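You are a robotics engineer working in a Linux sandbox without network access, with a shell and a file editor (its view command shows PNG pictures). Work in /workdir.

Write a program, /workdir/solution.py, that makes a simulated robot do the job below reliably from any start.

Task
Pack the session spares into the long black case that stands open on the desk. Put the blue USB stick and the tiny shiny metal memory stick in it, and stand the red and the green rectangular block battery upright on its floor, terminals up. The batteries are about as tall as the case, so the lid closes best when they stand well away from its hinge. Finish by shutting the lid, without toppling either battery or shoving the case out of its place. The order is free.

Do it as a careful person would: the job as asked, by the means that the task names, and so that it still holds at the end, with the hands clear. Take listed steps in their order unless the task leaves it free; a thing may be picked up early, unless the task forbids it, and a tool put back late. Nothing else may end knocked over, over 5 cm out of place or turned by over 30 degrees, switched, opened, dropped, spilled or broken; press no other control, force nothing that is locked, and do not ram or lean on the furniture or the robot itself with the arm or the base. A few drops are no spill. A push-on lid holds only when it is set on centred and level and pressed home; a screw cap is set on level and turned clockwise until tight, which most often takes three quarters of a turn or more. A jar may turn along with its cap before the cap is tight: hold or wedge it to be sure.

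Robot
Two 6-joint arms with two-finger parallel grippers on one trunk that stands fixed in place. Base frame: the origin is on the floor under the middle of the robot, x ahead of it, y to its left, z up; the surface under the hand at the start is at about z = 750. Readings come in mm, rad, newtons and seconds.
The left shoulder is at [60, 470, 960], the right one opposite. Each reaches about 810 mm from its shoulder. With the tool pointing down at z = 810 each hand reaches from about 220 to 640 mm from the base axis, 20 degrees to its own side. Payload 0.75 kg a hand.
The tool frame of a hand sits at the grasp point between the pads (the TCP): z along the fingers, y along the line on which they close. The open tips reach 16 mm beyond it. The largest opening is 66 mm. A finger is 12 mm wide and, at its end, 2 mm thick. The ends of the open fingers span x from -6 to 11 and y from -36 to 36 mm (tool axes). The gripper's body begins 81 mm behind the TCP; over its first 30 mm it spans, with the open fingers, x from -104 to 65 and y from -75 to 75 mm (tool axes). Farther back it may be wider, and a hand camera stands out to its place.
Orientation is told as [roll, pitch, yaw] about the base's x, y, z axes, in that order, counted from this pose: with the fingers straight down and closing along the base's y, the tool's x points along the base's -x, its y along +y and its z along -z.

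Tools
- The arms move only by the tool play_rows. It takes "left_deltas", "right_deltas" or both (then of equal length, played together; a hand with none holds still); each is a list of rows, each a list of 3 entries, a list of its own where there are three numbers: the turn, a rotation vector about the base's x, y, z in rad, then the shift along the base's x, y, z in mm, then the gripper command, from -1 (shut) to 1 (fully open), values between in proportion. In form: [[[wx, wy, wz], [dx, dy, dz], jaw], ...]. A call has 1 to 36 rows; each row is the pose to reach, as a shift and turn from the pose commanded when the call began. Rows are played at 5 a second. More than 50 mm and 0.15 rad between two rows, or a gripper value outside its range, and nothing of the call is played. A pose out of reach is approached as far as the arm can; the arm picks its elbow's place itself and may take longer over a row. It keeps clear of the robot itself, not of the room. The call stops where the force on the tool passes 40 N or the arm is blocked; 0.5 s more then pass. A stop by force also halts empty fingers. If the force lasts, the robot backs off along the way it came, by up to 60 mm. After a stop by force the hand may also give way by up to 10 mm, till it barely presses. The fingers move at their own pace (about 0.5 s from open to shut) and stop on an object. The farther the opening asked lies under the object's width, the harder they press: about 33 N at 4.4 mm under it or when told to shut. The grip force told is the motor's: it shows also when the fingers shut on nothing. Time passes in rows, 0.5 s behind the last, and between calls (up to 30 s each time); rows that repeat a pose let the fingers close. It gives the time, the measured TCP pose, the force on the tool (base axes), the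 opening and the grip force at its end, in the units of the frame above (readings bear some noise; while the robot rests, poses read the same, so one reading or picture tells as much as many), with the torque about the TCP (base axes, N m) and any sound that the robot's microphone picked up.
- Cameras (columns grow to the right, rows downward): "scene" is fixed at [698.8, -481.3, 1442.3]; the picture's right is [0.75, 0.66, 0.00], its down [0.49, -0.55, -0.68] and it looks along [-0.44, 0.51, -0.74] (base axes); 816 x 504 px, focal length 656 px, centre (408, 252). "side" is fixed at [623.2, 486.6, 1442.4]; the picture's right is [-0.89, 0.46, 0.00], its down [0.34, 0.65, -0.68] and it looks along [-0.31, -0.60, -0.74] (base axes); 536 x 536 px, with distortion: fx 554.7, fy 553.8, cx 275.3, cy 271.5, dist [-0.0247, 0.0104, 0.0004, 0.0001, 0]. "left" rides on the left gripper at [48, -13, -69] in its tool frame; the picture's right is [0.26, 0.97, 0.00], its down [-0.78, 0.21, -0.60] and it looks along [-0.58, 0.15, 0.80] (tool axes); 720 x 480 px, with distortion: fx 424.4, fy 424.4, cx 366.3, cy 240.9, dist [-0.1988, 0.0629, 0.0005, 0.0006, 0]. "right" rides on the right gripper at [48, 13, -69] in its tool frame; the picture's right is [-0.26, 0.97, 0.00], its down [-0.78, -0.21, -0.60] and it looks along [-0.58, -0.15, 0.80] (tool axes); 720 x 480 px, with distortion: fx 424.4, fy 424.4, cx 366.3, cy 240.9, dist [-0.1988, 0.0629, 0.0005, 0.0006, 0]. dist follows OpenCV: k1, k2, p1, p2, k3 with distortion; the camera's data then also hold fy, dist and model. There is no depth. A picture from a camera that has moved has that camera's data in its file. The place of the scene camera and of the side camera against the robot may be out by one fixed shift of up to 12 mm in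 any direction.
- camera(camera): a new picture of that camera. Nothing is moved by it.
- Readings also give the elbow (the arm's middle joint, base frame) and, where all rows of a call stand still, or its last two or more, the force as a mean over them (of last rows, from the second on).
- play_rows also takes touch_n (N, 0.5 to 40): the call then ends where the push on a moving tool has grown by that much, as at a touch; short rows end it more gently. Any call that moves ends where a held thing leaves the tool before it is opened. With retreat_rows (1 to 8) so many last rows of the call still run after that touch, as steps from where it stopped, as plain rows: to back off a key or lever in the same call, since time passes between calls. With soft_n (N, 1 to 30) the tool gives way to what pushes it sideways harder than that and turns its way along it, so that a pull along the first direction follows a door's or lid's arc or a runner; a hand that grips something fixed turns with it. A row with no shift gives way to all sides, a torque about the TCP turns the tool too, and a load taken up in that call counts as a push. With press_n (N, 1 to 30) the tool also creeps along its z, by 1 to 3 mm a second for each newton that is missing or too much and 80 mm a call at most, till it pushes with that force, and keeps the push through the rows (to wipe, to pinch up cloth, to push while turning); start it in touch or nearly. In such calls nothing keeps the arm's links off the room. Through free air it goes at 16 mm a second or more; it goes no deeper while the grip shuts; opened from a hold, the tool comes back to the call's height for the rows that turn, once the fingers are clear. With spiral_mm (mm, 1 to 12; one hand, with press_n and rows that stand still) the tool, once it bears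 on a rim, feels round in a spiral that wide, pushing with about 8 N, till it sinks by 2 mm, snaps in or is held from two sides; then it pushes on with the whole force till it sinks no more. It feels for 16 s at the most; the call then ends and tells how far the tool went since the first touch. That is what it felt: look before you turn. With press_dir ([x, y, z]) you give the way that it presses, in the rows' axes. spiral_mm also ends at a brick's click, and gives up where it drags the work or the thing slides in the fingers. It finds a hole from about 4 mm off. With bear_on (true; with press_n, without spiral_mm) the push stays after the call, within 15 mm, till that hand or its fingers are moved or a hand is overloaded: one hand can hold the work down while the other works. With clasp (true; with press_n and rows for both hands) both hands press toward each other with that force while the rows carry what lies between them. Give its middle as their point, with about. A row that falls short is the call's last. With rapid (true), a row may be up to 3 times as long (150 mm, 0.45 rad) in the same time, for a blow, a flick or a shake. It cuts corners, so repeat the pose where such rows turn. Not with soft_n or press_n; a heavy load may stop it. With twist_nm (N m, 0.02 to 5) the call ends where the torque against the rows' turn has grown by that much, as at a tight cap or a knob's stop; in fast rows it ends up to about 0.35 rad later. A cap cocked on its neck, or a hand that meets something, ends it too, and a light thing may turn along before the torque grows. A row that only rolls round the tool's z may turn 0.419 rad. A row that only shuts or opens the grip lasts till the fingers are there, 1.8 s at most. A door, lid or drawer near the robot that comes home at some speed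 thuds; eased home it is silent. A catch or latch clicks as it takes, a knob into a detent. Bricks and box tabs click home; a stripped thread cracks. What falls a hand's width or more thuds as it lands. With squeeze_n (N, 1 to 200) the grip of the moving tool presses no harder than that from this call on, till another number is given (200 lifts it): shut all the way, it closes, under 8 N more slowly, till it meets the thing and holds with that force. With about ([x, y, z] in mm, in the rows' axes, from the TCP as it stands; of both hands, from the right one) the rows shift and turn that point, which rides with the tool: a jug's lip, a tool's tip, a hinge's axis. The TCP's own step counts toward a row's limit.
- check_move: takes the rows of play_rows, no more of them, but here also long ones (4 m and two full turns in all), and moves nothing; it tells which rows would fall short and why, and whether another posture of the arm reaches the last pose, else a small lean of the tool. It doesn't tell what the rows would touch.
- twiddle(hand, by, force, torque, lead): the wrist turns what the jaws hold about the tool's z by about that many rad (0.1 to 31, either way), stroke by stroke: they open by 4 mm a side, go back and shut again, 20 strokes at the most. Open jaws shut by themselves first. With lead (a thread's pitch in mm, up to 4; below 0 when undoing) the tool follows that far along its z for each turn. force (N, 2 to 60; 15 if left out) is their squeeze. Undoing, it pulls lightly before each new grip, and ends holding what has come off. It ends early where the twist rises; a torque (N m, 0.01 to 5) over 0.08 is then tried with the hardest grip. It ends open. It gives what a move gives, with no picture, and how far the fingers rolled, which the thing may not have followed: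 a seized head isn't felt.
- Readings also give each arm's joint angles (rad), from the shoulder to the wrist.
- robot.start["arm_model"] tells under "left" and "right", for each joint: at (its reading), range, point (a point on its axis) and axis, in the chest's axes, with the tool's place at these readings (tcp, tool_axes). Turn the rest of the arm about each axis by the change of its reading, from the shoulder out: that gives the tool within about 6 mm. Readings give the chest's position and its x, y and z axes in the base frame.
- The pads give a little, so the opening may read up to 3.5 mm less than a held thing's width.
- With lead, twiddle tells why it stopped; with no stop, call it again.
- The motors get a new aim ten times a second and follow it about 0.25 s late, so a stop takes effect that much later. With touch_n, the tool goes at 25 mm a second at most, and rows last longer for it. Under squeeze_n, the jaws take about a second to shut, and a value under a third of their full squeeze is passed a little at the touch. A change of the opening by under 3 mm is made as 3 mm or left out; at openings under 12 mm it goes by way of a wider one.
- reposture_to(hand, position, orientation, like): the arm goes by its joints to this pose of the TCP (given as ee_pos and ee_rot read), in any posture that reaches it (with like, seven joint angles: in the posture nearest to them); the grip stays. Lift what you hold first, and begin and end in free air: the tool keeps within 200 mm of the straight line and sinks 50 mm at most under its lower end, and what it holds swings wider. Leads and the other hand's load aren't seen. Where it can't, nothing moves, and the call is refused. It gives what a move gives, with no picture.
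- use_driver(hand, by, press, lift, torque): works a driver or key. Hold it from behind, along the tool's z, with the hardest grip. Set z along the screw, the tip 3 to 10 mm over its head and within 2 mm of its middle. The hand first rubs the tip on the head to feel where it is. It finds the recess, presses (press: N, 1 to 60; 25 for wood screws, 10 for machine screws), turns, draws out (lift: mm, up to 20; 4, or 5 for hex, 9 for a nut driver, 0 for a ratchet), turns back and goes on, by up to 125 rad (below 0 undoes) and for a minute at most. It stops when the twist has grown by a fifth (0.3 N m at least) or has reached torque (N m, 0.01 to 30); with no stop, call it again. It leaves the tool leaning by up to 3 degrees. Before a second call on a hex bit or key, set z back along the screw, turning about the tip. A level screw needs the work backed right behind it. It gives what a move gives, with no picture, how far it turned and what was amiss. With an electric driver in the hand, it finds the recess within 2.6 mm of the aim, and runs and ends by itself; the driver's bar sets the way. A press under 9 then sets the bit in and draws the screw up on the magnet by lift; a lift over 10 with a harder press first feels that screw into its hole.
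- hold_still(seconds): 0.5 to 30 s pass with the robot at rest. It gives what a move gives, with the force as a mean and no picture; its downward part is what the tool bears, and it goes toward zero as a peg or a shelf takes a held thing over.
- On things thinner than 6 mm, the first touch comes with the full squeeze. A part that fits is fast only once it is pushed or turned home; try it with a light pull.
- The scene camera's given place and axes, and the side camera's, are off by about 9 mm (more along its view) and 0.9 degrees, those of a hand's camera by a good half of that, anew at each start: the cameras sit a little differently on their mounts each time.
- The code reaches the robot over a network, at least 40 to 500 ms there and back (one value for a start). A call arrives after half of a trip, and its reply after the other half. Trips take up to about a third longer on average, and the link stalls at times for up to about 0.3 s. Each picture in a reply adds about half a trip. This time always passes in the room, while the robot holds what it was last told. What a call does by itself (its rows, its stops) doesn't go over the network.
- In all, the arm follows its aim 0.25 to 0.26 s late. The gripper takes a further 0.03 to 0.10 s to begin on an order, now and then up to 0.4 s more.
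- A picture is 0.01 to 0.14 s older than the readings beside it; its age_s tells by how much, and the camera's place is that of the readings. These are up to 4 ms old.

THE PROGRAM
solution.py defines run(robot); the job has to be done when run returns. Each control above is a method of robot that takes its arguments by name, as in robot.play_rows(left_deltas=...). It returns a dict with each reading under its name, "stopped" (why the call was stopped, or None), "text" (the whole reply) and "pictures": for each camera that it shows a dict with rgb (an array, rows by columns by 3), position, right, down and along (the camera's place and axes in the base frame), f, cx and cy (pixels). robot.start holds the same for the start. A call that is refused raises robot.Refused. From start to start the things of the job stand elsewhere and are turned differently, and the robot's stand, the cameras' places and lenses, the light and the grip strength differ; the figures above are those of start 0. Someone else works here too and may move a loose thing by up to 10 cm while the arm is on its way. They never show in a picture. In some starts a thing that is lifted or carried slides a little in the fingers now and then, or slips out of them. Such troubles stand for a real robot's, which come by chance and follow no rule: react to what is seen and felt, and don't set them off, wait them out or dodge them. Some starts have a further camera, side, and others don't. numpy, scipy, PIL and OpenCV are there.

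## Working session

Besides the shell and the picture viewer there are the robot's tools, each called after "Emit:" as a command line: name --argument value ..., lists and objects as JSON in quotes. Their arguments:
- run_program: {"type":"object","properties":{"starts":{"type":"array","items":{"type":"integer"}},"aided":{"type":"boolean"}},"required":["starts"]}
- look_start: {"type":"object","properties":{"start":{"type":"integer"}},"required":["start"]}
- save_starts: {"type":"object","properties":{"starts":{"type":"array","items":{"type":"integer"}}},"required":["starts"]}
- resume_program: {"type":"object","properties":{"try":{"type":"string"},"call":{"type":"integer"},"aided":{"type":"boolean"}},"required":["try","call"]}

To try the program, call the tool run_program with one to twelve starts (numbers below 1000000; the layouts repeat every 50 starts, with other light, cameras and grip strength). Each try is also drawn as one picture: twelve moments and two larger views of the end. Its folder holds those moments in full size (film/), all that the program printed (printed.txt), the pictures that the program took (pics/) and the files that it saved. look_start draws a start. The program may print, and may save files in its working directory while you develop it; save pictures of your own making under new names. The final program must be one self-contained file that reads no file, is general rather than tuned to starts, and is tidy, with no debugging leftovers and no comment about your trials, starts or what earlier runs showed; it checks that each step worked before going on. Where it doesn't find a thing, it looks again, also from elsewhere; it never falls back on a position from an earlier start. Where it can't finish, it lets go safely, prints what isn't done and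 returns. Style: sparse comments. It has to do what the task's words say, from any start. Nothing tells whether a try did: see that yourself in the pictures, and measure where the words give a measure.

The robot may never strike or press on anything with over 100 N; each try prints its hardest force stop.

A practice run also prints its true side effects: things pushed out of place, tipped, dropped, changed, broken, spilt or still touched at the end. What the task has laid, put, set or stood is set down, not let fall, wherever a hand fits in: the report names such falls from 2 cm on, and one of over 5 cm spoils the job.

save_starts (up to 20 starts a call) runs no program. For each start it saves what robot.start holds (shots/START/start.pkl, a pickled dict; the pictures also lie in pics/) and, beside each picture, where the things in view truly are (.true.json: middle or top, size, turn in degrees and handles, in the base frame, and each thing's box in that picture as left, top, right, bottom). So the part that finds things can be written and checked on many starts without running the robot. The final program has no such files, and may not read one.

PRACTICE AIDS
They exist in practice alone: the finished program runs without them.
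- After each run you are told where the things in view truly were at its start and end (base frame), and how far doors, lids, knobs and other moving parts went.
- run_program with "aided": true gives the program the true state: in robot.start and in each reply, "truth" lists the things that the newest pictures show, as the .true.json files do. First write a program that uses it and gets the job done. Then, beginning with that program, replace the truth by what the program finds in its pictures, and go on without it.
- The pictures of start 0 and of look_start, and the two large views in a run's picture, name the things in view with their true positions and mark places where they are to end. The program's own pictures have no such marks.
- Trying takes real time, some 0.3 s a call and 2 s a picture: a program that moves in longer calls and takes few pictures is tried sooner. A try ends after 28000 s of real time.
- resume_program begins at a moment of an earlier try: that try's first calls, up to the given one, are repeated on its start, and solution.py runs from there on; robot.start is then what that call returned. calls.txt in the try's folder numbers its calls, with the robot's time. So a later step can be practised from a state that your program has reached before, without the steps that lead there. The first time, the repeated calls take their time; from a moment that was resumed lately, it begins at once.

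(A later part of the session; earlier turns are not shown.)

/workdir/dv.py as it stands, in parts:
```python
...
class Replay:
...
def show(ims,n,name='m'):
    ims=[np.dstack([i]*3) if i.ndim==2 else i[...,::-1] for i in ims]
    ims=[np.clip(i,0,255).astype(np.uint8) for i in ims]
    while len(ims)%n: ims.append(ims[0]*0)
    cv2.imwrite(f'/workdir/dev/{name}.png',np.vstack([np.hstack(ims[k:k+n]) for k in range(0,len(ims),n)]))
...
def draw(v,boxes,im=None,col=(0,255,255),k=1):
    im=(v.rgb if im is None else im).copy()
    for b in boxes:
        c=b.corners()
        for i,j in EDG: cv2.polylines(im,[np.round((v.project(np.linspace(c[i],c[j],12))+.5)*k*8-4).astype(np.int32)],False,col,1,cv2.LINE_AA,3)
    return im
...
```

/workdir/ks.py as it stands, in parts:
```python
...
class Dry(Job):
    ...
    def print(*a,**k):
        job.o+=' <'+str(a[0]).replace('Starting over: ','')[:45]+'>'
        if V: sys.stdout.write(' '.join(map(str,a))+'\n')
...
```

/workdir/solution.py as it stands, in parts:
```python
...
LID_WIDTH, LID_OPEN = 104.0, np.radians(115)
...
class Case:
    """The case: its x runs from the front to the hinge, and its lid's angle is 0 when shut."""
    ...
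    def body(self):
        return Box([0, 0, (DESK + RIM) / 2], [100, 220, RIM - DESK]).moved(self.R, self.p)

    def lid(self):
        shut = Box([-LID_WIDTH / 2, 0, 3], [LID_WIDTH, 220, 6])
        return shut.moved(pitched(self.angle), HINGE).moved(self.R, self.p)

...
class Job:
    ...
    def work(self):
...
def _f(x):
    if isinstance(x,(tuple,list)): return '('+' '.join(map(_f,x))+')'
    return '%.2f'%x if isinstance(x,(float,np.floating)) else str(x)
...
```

```bash
cd /workdir && cat > t22.py <<'E'
import pickle,glob,numpy as np
np.set_printoptions(precision=1,suppress=True,linewidth=220)
for f in sorted(glob.glob('runs/01[789]*/log2.pkl')+glob.glob('runs/02*/log2.pkl')):
    L=[]
    with open(f,'rb') as h:
        while 1:
            try: n,kw,r=pickle.load(h)
            except EOFError: break
            r.pop('pictures',None); L.append((n,kw,r))
    for i,(n,kw,r) in enumerate(L):
        d=kw.get('right_deltas')
        if d and len(d)==6 and d[-1][2]==-1 and not np.any(d[-1][1]) and r['right_ee_pos'][2]<778:
            a,b=L[i-2][2],L[i-1][2]
            print(f[5:17],i,'xy',np.array(r['right_ee_pos'][:2]),'rot',np.degrees(r['right_ee_rot'][:2]),'z',a['right_ee_pos'][2],b['right_ee_pos'][2],r['right_ee_pos'][2],'Fz',a['right_contact_force'][2],b['right_contact_force'][2],r['right_contact_force'][2],'cmd',round(L[i-1][1]['right_deltas'][-1][1][2],1) if 'right_deltas' in L[i-1][1] else '', 'gap',r['right_finger_gap'],'STOP' if r['stopped'] else '')
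E
python t22.py
```

```text
017_start14/ 87 xy [ 326.7 -260.3] rot [3.2 5.6] z 774.8 768.0 767.9 Fz 2.4 6.5 7.7 cmd -9.5 gap 16.7 
017_start14/ 104 xy [ 552.8 -308.3] rot [1.7 8.6] z 771.8 765.0 764.9 Fz 5.4 7.2 7.0 cmd -10.1 gap 10.8 
017_start19/ 22 xy [ 368.7 -217. ] rot [1.5 6.2] z 775.0 766.9 766.7 Fz 6.1 8.2 11.1 cmd -10.3 gap 16.8 
017_start19/ 45 xy [ 588.7 -274.4] rot [-4.6 11.8] z 774.8 767.6 766.8 Fz 0.0 7.8 9.1 cmd -23.2 gap 11.1 
017_start2/l 24 xy [ 400.8 -369. ] rot [-0.7  7.8] z 774.8 767.5 767.3 Fz -7.3 12.9 10.0 cmd -22.0 gap 16.9 
017_start2/l 47 xy [ 533.4 -115.7] rot [-10.3  35.6] z 772.4 768.1 766.4 Fz 5.5 10.5 6.4 cmd -9.0 gap 10.8 
017_start2/l 104 xy [439.8 -60.6] rot [ 1.3 10.7] z 776.4 774.5 774.1 Fz 4.6 4.6 3.1 cmd -2.3 gap 27.9 
017_start2/l 138 xy [446.5 -68. ] rot [ 1.5 16.4] z 774.7 774.9 775.4 Fz 4.6 5.7 6.1 cmd -3.3 gap 16.5 Traceback (most recent call last):
  File "/workdir/t22.py", line 14, in <module>
    print(f[5:17],i,'xy',np.array(r['right_ee_pos'][:2]),'rot',np.degrees(r['right_ee_rot'][:2]),'z',a['right_ee_pos'][2],b['right_ee_pos'][2],r['right_ee_pos'][2],'Fz',a['right_contact_force'][2],b['right_contact_force'][2],r['right_contact_force'][2],'cmd',round(L[i-1][1]['right_deltas'][-1][1][2],1) if 'right_deltas' in L[i-1][1] else '', 'gap',r['right_finger_gap'],'STOP' if r['stopped'] else '')
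                                                                                                     ~^^^^^^^^^^^^^^^^
KeyError: 'right_ee_pos'
```

```bash
cd /workdir && sed -i "s/            a,b=L\[i-2\]\[2\],L\[i-1\]\[2\]/            a,b=[x[2] for x in L[:i] if x[0]!='camera'][-2:]/; s/f\[5:17\]/f[5:16]/" t22.py && python t22.py | tail -n +7
```

```text
017_start2/ 104 xy [439.8 -60.6] rot [ 1.3 10.7] z 776.4 774.5 774.1 Fz 4.6 4.6 3.1 cmd -2.3 gap 27.9 
017_start2/ 138 xy [446.5 -68. ] rot [ 1.5 16.4] z 774.7 774.9 775.4 Fz 4.6 5.7 6.1 cmd -3.3 gap 16.5 
017_start2/ 158 xy [ 489.3 -287.7] rot [-1.9 25.6] z 808.9 770.7 769.0 Fz 4.0 4.3 4.7 cmd -37.3 gap 16.5 
017_start20 48 xy [ 448.9 -151.7] rot [-6.5 -3.5] z 772.4 766.5 766.1 Fz 5.5 6.6 6.2 cmd -8.3 gap 17.3 
017_start20 116 xy [ 583.3 -303.5] rot [-7.7  2.5] z 771.9 767.4 766.7 Fz 5.1 7.9 7.0 cmd -8.6 gap 10.8 
017_start21 22 xy [ 427.1 -331. ] rot [0.3 6.6] z 773.1 766.3 766.4 Fz 5.3 13.3 9.6 cmd -8.4 gap 17.1 
017_start21 39 xy [ 568.6 -288. ] rot [ 0.3 -6.2] z 771.9 767.0 766.6 Fz 3.5 10.6 11.5 cmd -7.8 gap 10.8 
017_start22 42 xy [ 442.3 -205.6] rot [1.1 8.3] z 772.4 767.5 767.5 Fz 5.8 10.5 9.8 cmd -11.0 gap 16.9 
017_start22 61 xy [ 551.4 -168.8] rot [ 3.1 33.8] z 763.0 759.7 759.6 Fz 5.2 11.2 9.7 cmd -7.7 gap 38.9 
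018_start2/ 22 xy [ 400.7 -371. ] rot [-0.6  7.7] z 775.6 767.5 767.4 Fz 6.0 13.2 11.4 cmd -9.9 gap 16.9 
018_start2/ 45 xy [ 532.4 -114.4] rot [-3.2 36.5] z 770.4 765.5 765.4 Fz 5.4 9.6 7.6 cmd -8.4 gap 11.0 
018_start24 22 xy [ 373.9 -219.5] rot [-1.1 11.6] z 770.9 766.1 766.0 Fz 5.5 15.7 17.4 cmd -8.9 gap 10.8 
018_start24 60 xy [ 500.8 -157.2] rot [ 6.6 23.5] z 772.2 767.4 765.8 Fz 4.7 7.4 7.5 cmd -7.5 gap 17.3 
018_start25 45 xy [ 425.2 -199.8] rot [ 1.5 12.4] z 772.4 766.1 766.0 Fz -7.5 7.9 6.6 cmd -23.7 gap 10.9 
018_start25 64 xy [ 553.7 -258. ] rot [-0.8 -5.1] z 773.0 766.0 766.1 Fz 4.8 11.4 8.2 cmd -13.1 gap 16.8 
018_start26 22 xy [ 366.6 -186.8] rot [-2.7 15.7] z 776.9 770.3 770.1 Fz 5.0 10.2 7.5 cmd -8.8 gap 16.9 
018_start26 62 xy [ 558.  -263.5] rot [  0.9 -10.1] z 773.5 769.3 769.2 Fz 4.4 10.1 7.8 cmd -6.9 gap 10.8 
018_start27 22 xy [ 526.1 -307.7] rot [0.1 4.8] z 772.7 766.5 766.2 Fz 5.3 8.9 7.7 cmd -5.4 gap 17.0 
018_start27 48 xy [ 522.3 -169.9] rot [ 1.  24.4] z 772.1 766.6 766.7 Fz -3.7 9.1 8.9 cmd -24.7 gap 10.9 
018_start28 22 xy [ 412.  -261.5] rot [-0.7  9.5] z 772.3 766.4 766.5 Fz 4.9 15.5 -0.8 cmd -9.1 gap 17.1 STOP
018_start28 48 xy [ 412.4 -261.8] rot [-0.8  9.4] z 772.4 766.5 766.3 Fz 3.9 14.2 14.5 cmd -8.2 gap 10.8 
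018_start28 67 xy [ 446.9 -203.4] rot [0.4 9.9] z 773.4 766.6 766.5 Fz 4.8 10.7 9.3 cmd -8.3 gap 17.1 
```

Emit:
run_program --starts '[29,30,31,32,33,34]' --aided true

```text
start 29: the program ran to its end; ended at 474 s after 193 calls; force stops 0; side effects: none; picture: runs/019_start29/film.png
truly, at the start (base frame, mm): usb stick middle [564.0, -133.0, 754.0], turned -80.0 degrees; microphone case inside top [430.0, 0.0, 755.0], turned -90.0 degrees; memory stick middle [451.0, -291.0, 752.0], turned 64.0 degrees; block battery middle [457.0, 177.0, 774.0], turned -86.0 degrees; block battery middle [567.0, 132.0, 774.0], turned 130.0 degrees; microphone case lid middle [505.0, 0.0, 848.0], turned to 115.0 degrees (shut 0.0, open 115.0); microphone case middle [430.0, 0.0, 776.0], turned -90.0 degrees; percussion shaker middle [665.0, 185.0, 805.0], turned -90.0 degrees; touch stylus middle [640.0, 50.0, 754.0], turned -85.0 degrees
truly, at the end (base frame, mm): microphone case lid middle [429.0, 3.0, 806.0], turned to 1.1 degrees (shut 0.0, open 115.0); microfibre cloth middle [521.0, -549.0, 753.0], its own corners [[355.0, -379.0, 753.0], [353.0, -703.0, 754.0], [676.0, -711.0, 753.0], [678.0, -388.0, 755.0]], 100% lying open; cassette middle [655.0, 290.0, 755.0], turned -96.0 degrees; cassette middle [670.0, 420.0, 755.0], turned -86.0 degrees; mug middle [675.0, 570.0, 797.0], turned 50.0 degrees; percussion shaker middle [665.0, 185.0, 805.0], turned -90.0 degrees; microphone case middle [431.0, 3.0, 776.0], turned -90.0 degrees
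truly, parts that move: microphone case lid turns from 0 (shut) to 115 (open) degrees: 115 at the start, 1.1 to 115 on the way, 1.1 at the end; lead test button slides from 0 (shut) to 2 (open) mm: -0 at the start, -0 to -0 on the way, -0 at the end; tape stop key slides from 0 (shut) to 4 (open) mm: -0 at the start, -0 to -0 on the way, -0 at the end
Starting over: stopped in row 12 (left hand): the held thing left the tool; the commanded pose is now the measured one

start 30: the program ran to its end; ended at 260 s after 108 calls; force stops 0; side effects: none; picture: runs/019_start30/film.png
truly, at the start (base frame, mm): usb stick middle [470.0, -292.0, 754.0], turned 98.0 degrees; microphone case inside top [480.0, -50.0, 755.0], turned -90.0 degrees; memory stick middle [564.0, -185.0, 752.0], turned -22.0 degrees; block battery middle [421.0, 109.0, 774.0], turned -162.0 degrees; block battery middle [514.0, 85.0, 774.0], turned -18.0 degrees; microphone case lid middle [555.0, -50.0, 848.0], turned to 115.0 degrees (shut 0.0, open 115.0); microphone case middle [480.0, -50.0, 776.0], turned -90.0 degrees; percussion shaker middle [715.0, 135.0, 805.0], turned -90.0 degrees
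truly, at the end (base frame, mm): microphone case lid middle [479.0, -46.0, 806.0], turned to 1.4 degrees (shut 0.0, open 115.0); microfibre cloth middle [570.0, -599.0, 753.0], its own corners [[405.0, -430.0, 753.0], [403.0, -753.0, 754.0], [726.0, -761.0, 753.0], [728.0, -438.0, 755.0]], 100% lying open; microphone case middle [481.0, -46.0, 776.0], turned -90.0 degrees
truly, parts that move: microphone case lid turns from 0 (shut) to 115 (open) degrees: 115 at the start, 1.2 to 115 on the way, 1.4 at the end

start 31: the program ran to its end; ended at 635 s after 281 calls; force stops 5, the hardest at 40 N; side effects: block battery tipped; picture: runs/019_start31/film.png
truly, at the start (base frame, mm): usb stick middle [380.0, -82.0, 754.0], turned 178.0 degrees; microphone case inside top [280.0, 50.0, 755.0], turned -90.0 degrees; memory stick middle [334.0, -219.0, 752.0], turned -40.0 degrees; block battery middle [279.0, 204.0, 774.0], turned -72.0 degrees; block battery middle [449.0, 219.0, 774.0], turned -133.0 degrees; microphone case lid middle [355.0, 50.0, 848.0], turned to 115.0 degrees (shut 0.0, open 115.0); microphone case middle [280.0, 50.0, 776.0], turned -90.0 degrees; percussion shaker middle [515.0, 235.0, 805.0], turned -90.0 degrees; touch stylus middle [490.0, 100.0, 754.0], turned -85.0 degrees; yellow patch lead middle [580.0, -114.0, 769.0]; red patch lead middle [588.0, -37.0, 769.0]; cassette middle [505.0, 340.0, 755.0], turned -96.0 degrees; screen cleaning pad middle [585.0, 120.0, 764.0], turned -98.0 degrees; green patch lead middle [599.0, -216.0, 771.0]; rechargeable battery middle [600.0, 289.0, 761.0], turned 0.0 degrees
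truly, at the end (base frame, mm): microphone case lid middle [237.0, 51.0, 806.0], turned to 0.9 degrees (shut 0.0, open 115.0); microfibre cloth middle [371.0, -499.0, 753.0], its own corners [[205.0, -329.0, 753.0], [203.0, -653.0, 754.0], [526.0, -661.0, 753.0], [528.0, -338.0, 755.0]], 100% lying open; cassette middle [505.0, 340.0, 755.0], turned -96.0 degrees; percussion shaker middle [515.0, 235.0, 805.0], turned -90.0 degrees; cassette middle [520.0, 470.0, 755.0], turned -86.0 degrees; rechargeable battery middle [600.0, 351.0, 761.0], turned 0.0 degrees; mug middle [525.0, 620.0, 797.0], turned 50.0 degrees; tape stop key middle [622.0, 426.0, 795.0], slid to -0.0 (shut 0.0, open 4.0); rechargeable battery middle [600.0, 319.0, 761.0], turned 0.0 degrees; battery tray middle [600.0, 320.0, 758.0], turned -90.0 degrees; tape play key middle [622.0, 470.0, 795.0], slid to -0.0 (shut 0.0, open 4.0); headphone lead middle [624.0, -302.0, 786.0]; rechargeable battery middle [600.0, 289.0, 761.0], turned 0.0 degrees; headphones middle [640.0, -500.0, 787.0], turned -90.0 degrees; tape rewind key middle [622.0, 514.0, 795.0], slid to -0.0 (shut 0.0, open 4.0); green patch lead middle [599.0, -216.0, 771.0]
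truly, parts that move: microphone case lid turns from 0 (shut) to 115 (open) degrees: 115 at the start, 0.7 to 115 on the way, 0.9 at the end; tape stop key slides from 0 (shut) to 4 (open) mm: -0 at the start, -0 to -0 on the way, -0 at the end; tape play key slides from 0 (shut) to 4 (open) mm: -0 at the start, -0 to -0 on the way, -0 at the end; tape rewind key slides from 0 (shut) to 4 (open) mm: -0 at the start, -0 to -0 on the way, -0 at the end
Starting over: stopped in row 4 (right hand): the force on the tool passed its limit at 40 N (the readings are from after the stop); the commanded pose is now the measured one
Starting over: stopped in row 3 (right hand): the force on the tool passed its limit at 40 N (the readings are from after the stop); the commanded pose is now the measured one
Starting over: the USB stick is not where it was
Starting over: stopped in row 10 (left hand): the force on the tool passed its limit at 40 N (the readings are from after the stop); the commanded pose is now the measured one
Starting over: stopped in row 10 (left hand): the force on the tool passed its limit at 40 N (the readings are from after the stop); the commanded pose is now the measured one
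Starting over: stopped in row 10 (left hand): the force on the tool passed its limit at 40 N (the readings are from after the stop); the commanded pose is now the measured one

start 32: the program ran to its end; ended at 319 s after 131 calls; force stops 0; side effects: none; picture: runs/019_start32/film.png
truly, at the start (base frame, mm): usb stick middle [526.0, -270.0, 754.0], turned 97.0 degrees; microphone case inside top [480.0, 0.0, 755.0], turned -90.0 degrees; memory stick middle [624.0, -172.0, 752.0], turned 74.0 degrees; block battery middle [419.0, 152.0, 774.0], turned 4.0 degrees; block battery middle [550.0, 241.0, 774.0], turned 20.0 degrees; microphone case lid middle [555.0, 0.0, 848.0], turned to 115.0 degrees (shut 0.0, open 115.0); microphone case middle [480.0, 0.0, 776.0], turned -90.0 degrees; left control key middle [488.0, -928.0, 758.0], slid to -0.0 (shut 0.0, open 2.0); left shift key middle [506.0, -936.0, 759.0], slid to -0.0 (shut 0.0, open 2.0); caps lock key middle [525.0, -931.0, 759.0], slid to -0.0 (shut 0.0, open 2.0); microfibre cloth middle [570.0, -549.0, 753.0], its own corners [[405.0, -380.0, 753.0], [403.0, -703.0, 754.0], [726.0, -711.0, 753.0], [728.0, -388.0, 755.0]], 100% lying open; tab key middle [544.0, -929.0, 760.0], slid to -0.0 (shut 0.0, open 2.0); a key middle [525.0, -957.0, 759.0], slid to -0.0 (shut 0.0, open 2.0); accent key middle [562.0, -925.0, 761.0], slid to -0.0 (shut 0.0, open 2.0)
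truly, at the end (base frame, mm): microphone case lid middle [478.0, 0.0, 806.0], turned to 1.2 degrees (shut 0.0, open 115.0); microfibre cloth middle [570.0, -549.0, 753.0], its own corners [[405.0, -380.0, 753.0], [403.0, -703.0, 754.0], [726.0, -711.0, 753.0], [728.0, -388.0, 755.0]], 100% lying open; cassette middle [705.0, 290.0, 755.0], turned -96.0 degrees
truly, parts that move: microphone case lid turns from 0 (shut) to 115 (open) degrees: 115 at the start, 1.1 to 115 on the way, 1.2 at the end; left control key slides from 0 (shut) to 2 (open) mm: -0 at the start, -0 to -0 on the way, -0 at the end; left shift key slides from 0 (shut) to 2 (open) mm: -0 at the start, -0 to -0 on the way, -0 at the end; caps lock key slides from 0 (shut) to 2 (open) mm: -0 at the start, -0 to -0 on the way, -0 at the end; tab key slides from 0 (shut) to 2 (open) mm: -0 at the start, -0 to -0 on the way, -0 at the end; a key slides from 0 (shut) to 2 (open) mm: -0 at the start, -0 to -0 on the way, -0 at the end; accent key slides from 0 (shut) to 2 (open) mm: -0 at the start, -0 to -0 on the way, -0 at the end
Starting over: the memory stick is not where it was

start 33: the program ran to its end; ended at 262 s after 105 calls; force stops 0; side effects: none; picture: runs/019_start33/film.png
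truly, at the start (base frame, mm): usb stick middle [506.0, -340.0, 754.0], turned -168.0 degrees; microphone case inside top [480.0, 0.0, 755.0], turned -90.0 degrees; memory stick middle [554.0, -256.0, 752.0], turned 96.0 degrees; block battery middle [482.0, 182.0, 774.0], turned 150.0 degrees; block battery middle [584.0, 180.0, 774.0], turned 21.0 degrees; microphone case lid middle [555.0, 0.0, 848.0], turned to 115.0 degrees (shut 0.0, open 115.0); microphone case middle [480.0, 0.0, 776.0], turned -90.0 degrees
truly, at the end (base frame, mm): microphone case lid middle [478.0, -8.0, 806.0], turned to 1.4 degrees (shut 0.0, open 115.0); microfibre cloth middle [570.0, -549.0, 753.0], its own corners [[405.0, -380.0, 753.0], [403.0, -703.0, 754.0], [726.0, -711.0, 753.0], [728.0, -388.0, 755.0]], 100% lying open; microphone case middle [480.0, -8.0, 776.0], turned -89.0 degrees; cassette middle [705.0, 290.0, 755.0], turned -96.0 degrees
truly, parts that move: microphone case lid turns from 0 (shut) to 115 (open) degrees: 115 at the start, 1.2 to 115 on the way, 1.4 at the end

start 34: the program ran to its end; ended at 263 s after 103 calls; force stops 0; side effects: none; picture: runs/019_start34/film.png
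truly, at the start (base frame, mm): usb stick middle [431.0, -256.0, 754.0], turned -94.0 degrees; microphone case inside top [430.0, 0.0, 755.0], turned -90.0 degrees; memory stick middle [485.0, -229.0, 752.0], turned -108.0 degrees; block battery middle [462.0, 181.0, 774.0], turned 111.0 degrees; block battery middle [573.0, 191.0, 774.0], turned -26.0 degrees; microphone case lid middle [505.0, 0.0, 848.0], turned to 115.0 degrees (shut 0.0, open 115.0); microphone case middle [430.0, 0.0, 776.0], turned -90.0 degrees; percussion shaker middle [665.0, 185.0, 805.0], turned -90.0 degrees; touch stylus middle [640.0, 49.0, 754.0], turned -85.0 degrees; cassette middle [655.0, 290.0, 755.0], turned -96.0 degrees
truly, at the end (base frame, mm): microphone case lid middle [428.0, 0.0, 806.0], turned to 1.1 degrees (shut 0.0, open 115.0); microfibre cloth middle [520.0, -549.0, 753.0], its own corners [[355.0, -380.0, 753.0], [353.0, -703.0, 754.0], [676.0, -711.0, 753.0], [678.0, -388.0, 755.0]], 100% lying open; cassette middle [655.0, 290.0, 755.0], turned -96.0 degrees; cassette middle [670.0, 420.0, 755.0], turned -86.0 degrees; percussion shaker middle [665.0, 185.0, 805.0], turned -90.0 degrees; mug middle [675.0, 570.0, 797.0], turned 50.0 degrees; microphone case middle [430.0, 0.0, 776.0], turned -90.0 degrees
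truly, parts that move: microphone case lid turns from 0 (shut) to 115 (open) degrees: 115 at the start, 1.1 to 115 on the way, 1.1 at the end
```

```bash
cd /workdir && for s in 31; do echo == $s; grep -v "find\|watch\|terminals" runs/019_start$s/out.txt | cut -c1-130; done
```

```text
== 31
 14  17s case [277.7  46.7  -0.2 115. ] 18.81
 14  17s choose the memory stick True 1.00 ((1.35 0.28 right False))
 15  46s      T usb s [ 100. -132.  754.] 178.00 0 true-est 
 15  46s      T memor [  54. -269.  752.] -40.00 0 true-est 
 15  46s      T block [ -1. 154. 774.] -72.00 0 true-est 
 15  46s      T block [169. 169. 774.] -133.00 0 true-est 
 15  46s      T (microphone case lid 115.00)
 15  46s      T (280.00 50.00 776.00 -90.00)
 16  46s confirm the memory stick 0.88 [0. 0. 0.]
 19  50s confirm the memory stick 0.91 [0. 0. 0.]
 21  54s at grasp [-0.2 -0.1  0.1] 0.16 28.00
 22  56s   !! stopped in row 4 (right hand): the force on the tool passed its limit at 40 N (the readings are from after the stop)
 22  56s      T memor [  54. -270.  753.] -40.00 0 true-est 
 22  56s TROUBLE stopped in row 4 (right hand): the force on the tool passed its limit at 40 N (the readings are from after the st
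 39  83s case [246.   47.5  -1.  115. ] 8.08
 39  83s choose the memory stick True 1.00 ((1.34 0.27 right False))
 41  99s confirm the memory stick 0.89 [-0.5 -0.2  0. ]
 44 103s confirm the memory stick 0.91 [ 0.5 -0.5  0. ]
 46 107s at grasp [ 0.7 -1.3  0.1] 0.16 28.00
 47 109s   !! stopped in row 3 (right hand): the force on the tool passed its limit at 40 N (the readings are from after the stop)
 47 109s      T memor [  53. -270.  752.] -41.00 0 true-est 
 47 109s TROUBLE stopped in row 3 (right hand): the force on the tool passed its limit at 40 N (the readings are from after the st
 64 136s case [245.3  45.3  -0.2 115. ] 8.37
 64 136s choose the memory stick True 1.00 ((1.34 0.27 right False))
 66 152s confirm the memory stick 0.89 [ 0. -1.  0.]
 69 157s confirm the memory stick 0.89 [0. 0. 0.]
 71 162s at grasp [-0.  -1.7  0.4] 0.16 28.00
 72 164s      T memor [  53. -270.  752.] -42.00 0 true-est 
 72 164s gap 11.00 12.00
 73 168s      T memor [  36. -256.  811.] -42.00 0 true-est [-30.2  -1.9  -0.3]
 74 171s      T memor [-36. -62. 836.] 0.00 15 true-est [-30.9  -2.3  -1.7]
 75 172s      T memor [-36. -60. 834.] 0.00 15 true-est [-30.7  -1.3  -0.8]
 76 173s      T memor [-37. -62. 832.] 0.00 15 true-est [-30.6  -2.   -1.2]
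 79 177s      T memor [-25.9 -60.9 771. ] -1.00 48 true-est [-22.6  -2.6   0.8]
 79 177s      T (274.00 50.00 776.00 -92.00)
 80 178s      T memor [-24.9 -60.9 771. ] -1.00 46 true-est [-22.2  -4.4   1.2]
 80 178s      T (274.00 51.00 776.00 -92.00)
 80 178s down [3.3 3.3 7.1] (-0.90 -6.00 19.70) 1.07 11.00
 81 180s      T memor [-22.6 -63.7 757. ] -2.00 0 true-est [-17.9  -2.7   0.8]
 81 180s      T (268.00 51.00 776.00 -94.00)
 81 180s put [ -6.1 -60.1 757.5]
 82 183s      T memor [-22.5 -64.7 757. ] -2.00 0 true-est 
 82 183s      T (267.00 51.00 776.00 -94.00)
 83 189s choose the USB stick True 1.00 ((2.83 0.85 right False))
 85 194s confirm the USB stick 0.93 [ 0.  -0.8  0. ]
 87 200s      T usb s [ 112.1 -197.7  754. ] -156.00 0 true-est 
 88 200s confirm the USB stick 0.01 [-10. -10.   0.]
 88 200s TROUBLE the USB stick is not where it was
103 224s case [228.7  47.5  -4.1 115. ] 5.80
103 224s choose the USB stick True 1.00 ((2.19 0.32 right False))
105 239s confirm the USB stick 0.78 [0.2 0.2 0. ]
108 246s confirm the USB stick 0.95 [0.5 0.  0. ]
110 250s at grasp [-0.3  0.3 -1.2] 0.18 34.00
111 253s      T usb s [ 112.1 -198.7  754. ] -156.00 0 true-est 
111 253s gap 17.10 18.00
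112 256s      T usb s [ 127.5 -189.6  812. ] -156.00 0 true-est [-39.8  -5.   -0.2]
113 263s      T usb s [-29.9 -31.2 840. ] -4.00 17 true-est [-29.4  -3.3  -5.6]
114 265s      T usb s [-27.6 -35.  833. ] -4.00 17 true-est [-29.   -2.5  -5.1]
115 266s      T usb s [-30.9 -31.2 834. ] -4.00 17 true-est [-30.3  -3.4  -5.7]
116 267s      T usb s [-30.7 -34.2 831. ] -4.00 17 true-est [-30.3  -3.   -6.2]
119 271s      T usb s [-20.6 -28.9 776. ] -3.00 43 true-est [-25.3  -2.   -4.7]
119 271s      T memor [-21.5 -64.1 757. ] -3.00 0 true-est [-26.3 -37.2 -23.7]
119 271s      T (microphone case lid 114.90)
119 271s      T (261.00 50.00 776.00 -95.00)
119 271s down [ 5.   2.5 12.3] (1.40 0.60 13.50) 1.87 17.10
120 274s      T usb s [-12.3 -31.2 759. ] -1.00 0 true-est [-15.6  -0.7 -12.3]
120 274s      T memor [-21.6 -63.1 757. ] -3.00 0 true-est [-24.8 -32.6 -14.3]
120 274s      T (260.00 50.00 776.00 -95.00)
120 274s put [ -0.1 -30.1 759.5]
121 277s      T usb s [-12.3 -31.2 759. ] -1.00 0 true-est 
121 277s      T memor [-22.5 -64.2 757. ] -3.00 0 true-est 
121 277s      T (259.00 50.00 776.00 -95.00)
122 282s choose the red battery True 1.00 ((1.61 1.23 left False))
124 285s confirm the red battery 0.67 [-0.8 -0.5  0. ]
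127 289s confirm the red battery 0.63 [0.  0.8 0. ]
128 292s at grasp [-0.2  1.1  0.7] 0.75 39.99
129 294s      T block [  6.8 152.2 774. ] -89.00 0 true-est 
129 294s gap 16.50 18.00
130 298s      T block [  5.2 158.1 836. ] -89.00 0 true-est [-29.6  -5.6  -1.1]
131 302s      T block [-51.6  16.6 850. ] 176.00 1 true-est [-29.2  -4.4  -1.1]
134 306s   !! stopped in row 10 (left hand): the force on the tool passed its limit at 40 N (the readings are from after the stop)
134 306s      T block [-41.5   4.4 826. ] 175.00 13 true-est [-27.8  -2.9   2.8]
134 306s TROUBLE stopped in row 10 (left hand): the force on the tool passed its limit at 40 N (the readings are from after the st
135 308s      T block [-40.6   5.5 884. ] 175.00 13 true-est [-27.7  -2.7   2.5]
136 312s      T block [ 17.6 223.4 857. ] -129.00 15 true-est [-32.4  -4.7   4.7]
137 313s      T block [ 17.3 226.4 855. ] -130.00 15 true-est [-32.7  -4.3   4.6]
138 316s      T block [ 17.4 225.4 778. ] -129.00 15 true-est [-32.3  -4.2   5.1]
138 316s down [-0.1 -0.4 -1.1] (3.20 -2.50 6.00) 0.20 16.50
139 319s      T block [ 12.8 221.  774. ] -130.00 0 true-est [-37.3  -7.8   1.1]
139 319s put [ 49.8 230.  774. ]
155 346s case [218.3  47.8  -6.1 115. ] 7.04
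155 346s choose the red battery True 1.00 ((1.14 0.39 left False))
157 357s confirm the red battery 0.79 [0.  0.5 0. ]
160 361s confirm the red battery 0.74 [0. 0. 0.]
161 364s at grasp [-0.1 -1.  -0.2] 0.24 34.00
162 366s gap 16.50 18.00
163 370s      T block [ 12.6 222.9 839. ] -131.00 0 true-est [-34.   -5.2  -1.1]
164 374s      T block [-49.5  26.8 847. ] 174.00 1 true-est [-35.7  -3.5  -3. ]
167 377s   !! stopped in row 10 (left hand): the force on the tool passed its limit at 40 N (the readings are from after the stop)
167 377s      T block [-41.4  14.4 826. ] 174.00 7 true-est [-35.1  -3.4   1.5]
167 377s TROUBLE stopped in row 10 (left hand): the force on the tool passed its limit at 40 N (the readings are from after the st
168 379s      T block [-44.4  14.2 882. ] 174.00 7 true-est [-35.3  -3.5   0.7]
169 383s      T block [ 19.6 223.6 853. ] -126.00 9 true-est [-33.5  -5.6  -0. ]
170 384s      T block [ 14.3 226.1 850. ] -127.00 10 true-est [-33.7  -4.2   0.7]
171 385s      T block [ 15.3 226.2 849. ] -126.00 9 true-est [-33.5  -4.8  -0. ]
172 386s      T block [ 16.3 226.3 850. ] -126.00 9 true-est [-33.4  -4.1   0.3]
173 390s      T block [ 18.6 223.5 776. ] -127.00 10 true-est [-33.4  -5.   -1.5]
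174 391s      T block [ 19.7 222.6 776. ] -126.00 9 true-est [-33.6  -4.5  -1.1]
174 391s down [ 3.  -3.2  3.1] (-2.90 1.10 26.40) 0.09 16.50
175 394s      T block [ 18.  218.4 774. ] -126.00 0 true-est [-35.5  -8.2  -3.1]
175 394s put [ 49.8 230.  774. ]
191 421s case [218.3  48.   -5.6 115. ] 7.07
191 421s choose the red battery True 1.00 ((1.12 0.37 left False))
193 433s confirm the red battery 0.75 [0. 0. 0.]
196 437s confirm the red battery 0.74 [0. 0. 0.]
197 440s at grasp [0.5 0.2 0.5] 0.23 34.00
198 442s      T block [ 17.9 219.4 774. ] -126.00 0 true-est 
198 442s gap 16.50 18.00
199 446s      T block [ 17.  219.3 838. ] -126.00 0 true-est [-35.8  -4.4  -1. ]
200 450s      T block [-50.5  26.7 848. ] 175.00 1 true-est [-35.7  -3.4  -2.7]
203 453s   !! stopped in row 10 (left hand): the force on the tool passed its limit at 40 N (the readings are from after the stop)
203 453s      T usb s [-12.3 -31.2 759. ] -1.00 0 true-est [ -9.3 -49.7 -63.2]
203 453s      T block [-35.5  16.  825. ] 174.00 18 true-est [-32.5  -2.5   2.8]
203 453s      T (258.00 50.00 776.00 -95.00)
203 453s TROUBLE stopped in row 10 (left hand): the force on the tool passed its limit at 40 N (the readings are from after the st
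204 455s      T memor [-22.5 -64.2 757. ] -3.00 0 true-est [ -14.8  -82.9 -123.9]
204 455s      T block [-40.5  15.5 883. ] 174.00 18 true-est [-32.8  -3.2   2.1]
205 459s      T block [ 15.3 227.2 854. ] -122.00 21 true-est [-34.1  -2.5   2.5]
206 460s      T block [ 18.3 226.5 854. ] -123.00 20 true-est [-33.7  -2.7   2.5]
207 462s      T block [ 15.2 228.2 851. ] -122.00 21 true-est [-34.3  -2.2   2.2]
208 465s      T block [ 15.3 227.2 777. ] -122.00 20 true-est [-33.1  -2.6   2.5]
208 465s down [-1.4 -0.1  0.5] (1.80 -1.60 12.10) 0.09 16.50
209 468s      T block [  8.4 213.5 774. ] -122.00 0 true-est [-40.6 -16.1  -0.4]
209 468s put [ 49.8 230.  774. ]
225 495s case [216.8  48.2  -5.4 115. ] 6.96
225 495s choose the red battery True 1.00 ((1.29 0.37 left False))
227 507s confirm the red battery 0.76 [-0.2 -0.2  0. ]
230 511s confirm the red battery 0.75 [0.  0.8 0. ]
233 517s at grasp [0.5 0.6 0.8] 0.24 34.00
234 519s      T block [  9.4 213.6 775. ] -123.00 0 true-est 
234 519s gap 16.50 18.00
235 522s      T block [  7.5 212.5 837. ] -123.00 1 true-est [-36.7  -3.4  -0.2]
236 526s      T block [-48.7  28.9 848. ] -174.00 1 true-est [-35.1  -3.3  -0.7]
237 527s      T block [-50.4  25.7 849. ] -174.00 1 true-est [-35.7  -3.8  -1. ]
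240 531s      T usb s [-11.5 -31.2 759. ] 3.00 0 true-est [ -0.9 -61.  -22.1]
240 531s      T memor [-21.9 -64.4 757. ] 0.00 0 true-est [-11.4 -94.2 -24.1]
240 531s      T block [-19.5  28.7 792. ] -175.00 34 true-est [-9.  -1.2 10.9]
240 531s      T (240.00 53.00 776.00 -91.00)
240 531s down [ 3.6 -0.6  2.2] (3.50 -4.70 5.60) 0.72 16.50
241 533s      T block [  3.5  30.1 768. ] 1.00 90 true-est [ 14.4  -0.5 -12.7]
241 533s put [-14.1  30.1 779. ]
243 541s choose the green battery True 1.00 ((4.29 2.45 left False))
245 548s confirm the green battery 0.82 [ 0.  -0.5  0. ]
248 554s confirm the green battery 0.86 [0. 0. 0.]
249 557s at grasp [-0.8  0.6 -1.2] 2.13 34.00
250 559s      T block [206.  171.6 774. ] -134.00 0 true-est 
250 559s gap 16.50 18.00
251 563s      T block [190.3 156.3 834. ] -135.00 1 true-est [ -7.7 -16.7  -0.3]
252 567s      T block [-21.4  77.6 850. ] -95.00 1 true-est [-12.8  -3.5  -1.6]
253 568s      T block [-24.3  76.6 849. ] -95.00 1 true-est [-13.   -3.4  -1. ]
256 572s      T block [  3.5  30.1 768. ] 153.00 90 true-est [ 11.5 -49.7 -11.7]
256 572s      T block [-20.3  76.7 779. ] -95.00 1 true-est [-12.3  -3.1  -0.7]
256 572s down [ 1.9 -0.6  0.7] (1.20 -4.30 9.30) 1.89 16.50
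257 575s      T usb s [-10.5 -31.2 759. ] 3.00 0 true-est [  -2.9 -110.7  -21.5]
257 575s      T memor [-20.9 -63.4 757. ] 1.00 0 true-est [ -13.3 -142.9  -23.5]
257 575s      T block [  4.5  30.1 768. ] 151.00 90 true-est [ 12.  -49.4 -12.5]
257 575s      T block [-19.3  76.7 779. ] -95.00 0 true-est [-11.8  -2.8  -1.5]
257 575s      T (238.00 53.00 776.00 -91.00)
257 575s put [-10.   80.2 779. ]
258 578s      T block [  4.5  30.1 768. ] 12.00 90 true-est 
271 607s      T block [  4.5  30.1 768. ] 14.00 90 true-est 
271 607s      T (microphone case lid 114.50)
272 615s      T block [  3.5  30.1 768. ] 165.00 90 true-est 
272 615s      T (microphone case lid 34.80)
273 619s      T block [  4.5  30.1 768. ] 177.00 90 true-est 
273 619s      T (microphone case lid 7.20)
274 623s      T block [  4.5  30.1 768. ] 168.00 90 true-est 
274 623s      T (microphone case lid 0.90)
275 626s      T usb s [-10.5 -31.2 759. ] 3.00 0 true-est 
275 626s      T memor [-20.9 -64.4 757. ] 1.00 0 true-est 
275 626s      T block [  3.5  30.1 768. ] 163.00 90 true-est 
275 626s      T block [-19.3  76.7 779. ] -95.00 0 true-est 
275 626s      T (microphone case lid 0.70)
275 626s      T (239.00 51.00 776.00 -91.00)
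275 626s ajar 1.70 (-10.40 11.50 19.60)
276 628s      T usb s [-10.4 -32.2 759. ] 3.00 0 true-est 
276 628s      T block [  3.5  30.1 768. ] 168.00 90 true-est 
276 628s      T block [-19.3  75.7 779. ] -95.00 0 true-est 
281 632s shows [0 0 0 0 0 0 0 0]
```

View /workdir/runs/019_start31/film.png

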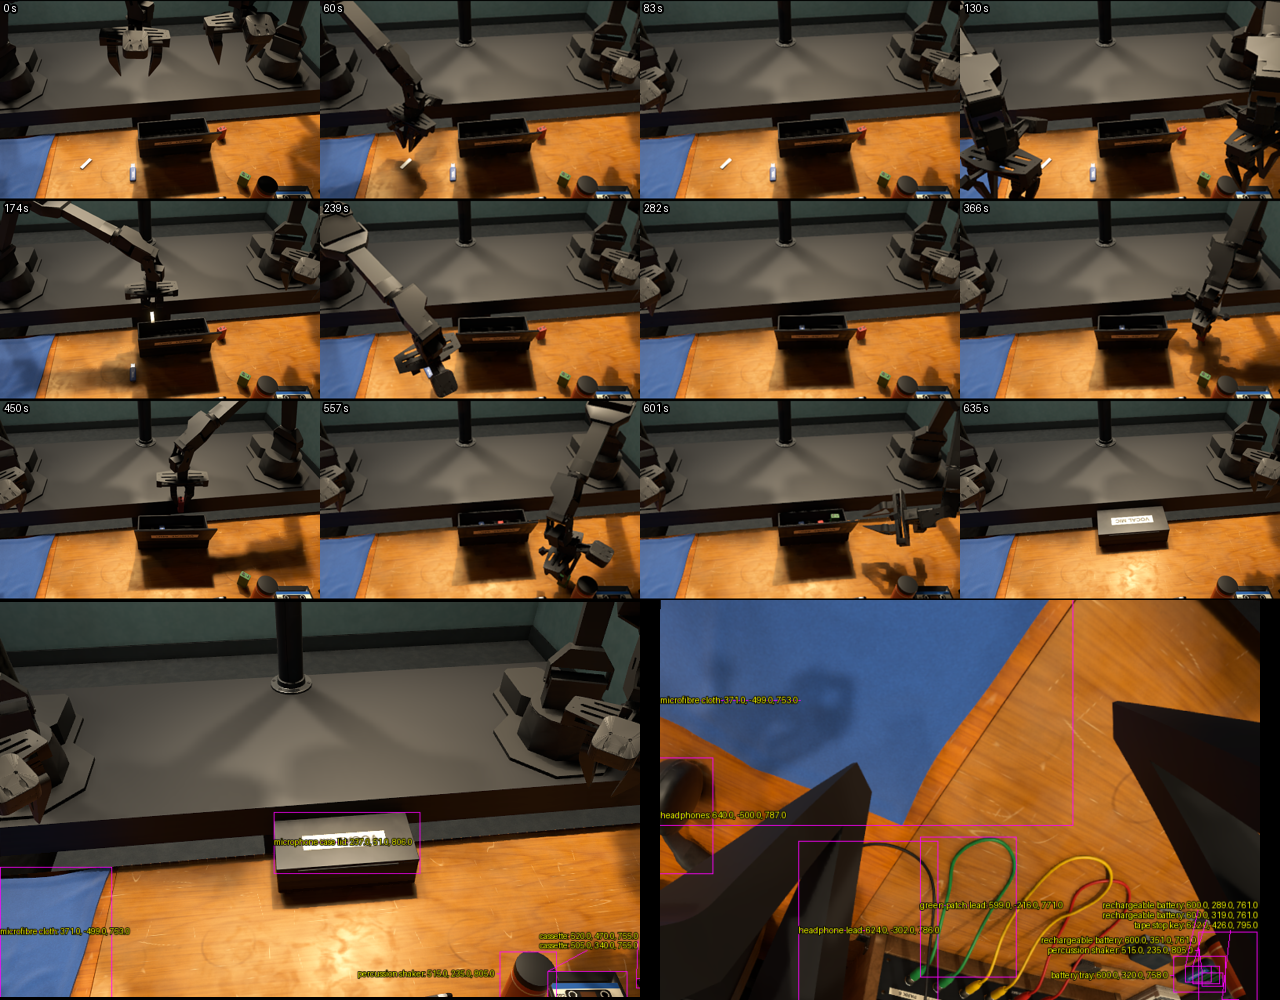

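```bash
cd /workdir && cat > t23.py <<'E'
exec(open('dv.py').read())
run,stop=sys.argv[1],int(sys.argv[2])
s=open(f'/workdir/runs/{run}/solution.py').read().split('import pickle,traceback')[0]
G={'say':lambda *a:None,'__name__':'sol'}; exec(compile(s,'x','exec'),G)
S=G['Scene']; _f=S.find_case; got=[]
def f(self,views):
    _f(self,views); got.append((self.case,views))
S.find_case=f
job=G['Job'](Replay(run,stop))
try: job.work()
except End as e: print('ended at',e)
case,views=got[-1]; tc=Case([280,50,0,LID_OPEN])
ims=[]
for v in views:
    im=(255*(v.rgb/255.)**.6).astype(np.uint8)
    im=draw(v,[case.body(),case.lid()],im,(255,0,0)); im=draw(v,[tc.body(),tc.lid()],im,(0,255,0))
    ims.append(cv2.resize(im,(480,320)))
show(ims,3)
print([v.name for v in views],[len(g[1]) for g in got])
E
python t23.py 019_start31 40
```

```text
Starting over: stopped in row 4 (right hand): the force on the tool passed its limit at 40 N (the readings are from after the stop); the commanded pose is now the measured one
ended at 40
['left', 'right', 'left', 'right', 'left', 'right', 'left', 'right', 'scene', 'side'] [12, 10]
```

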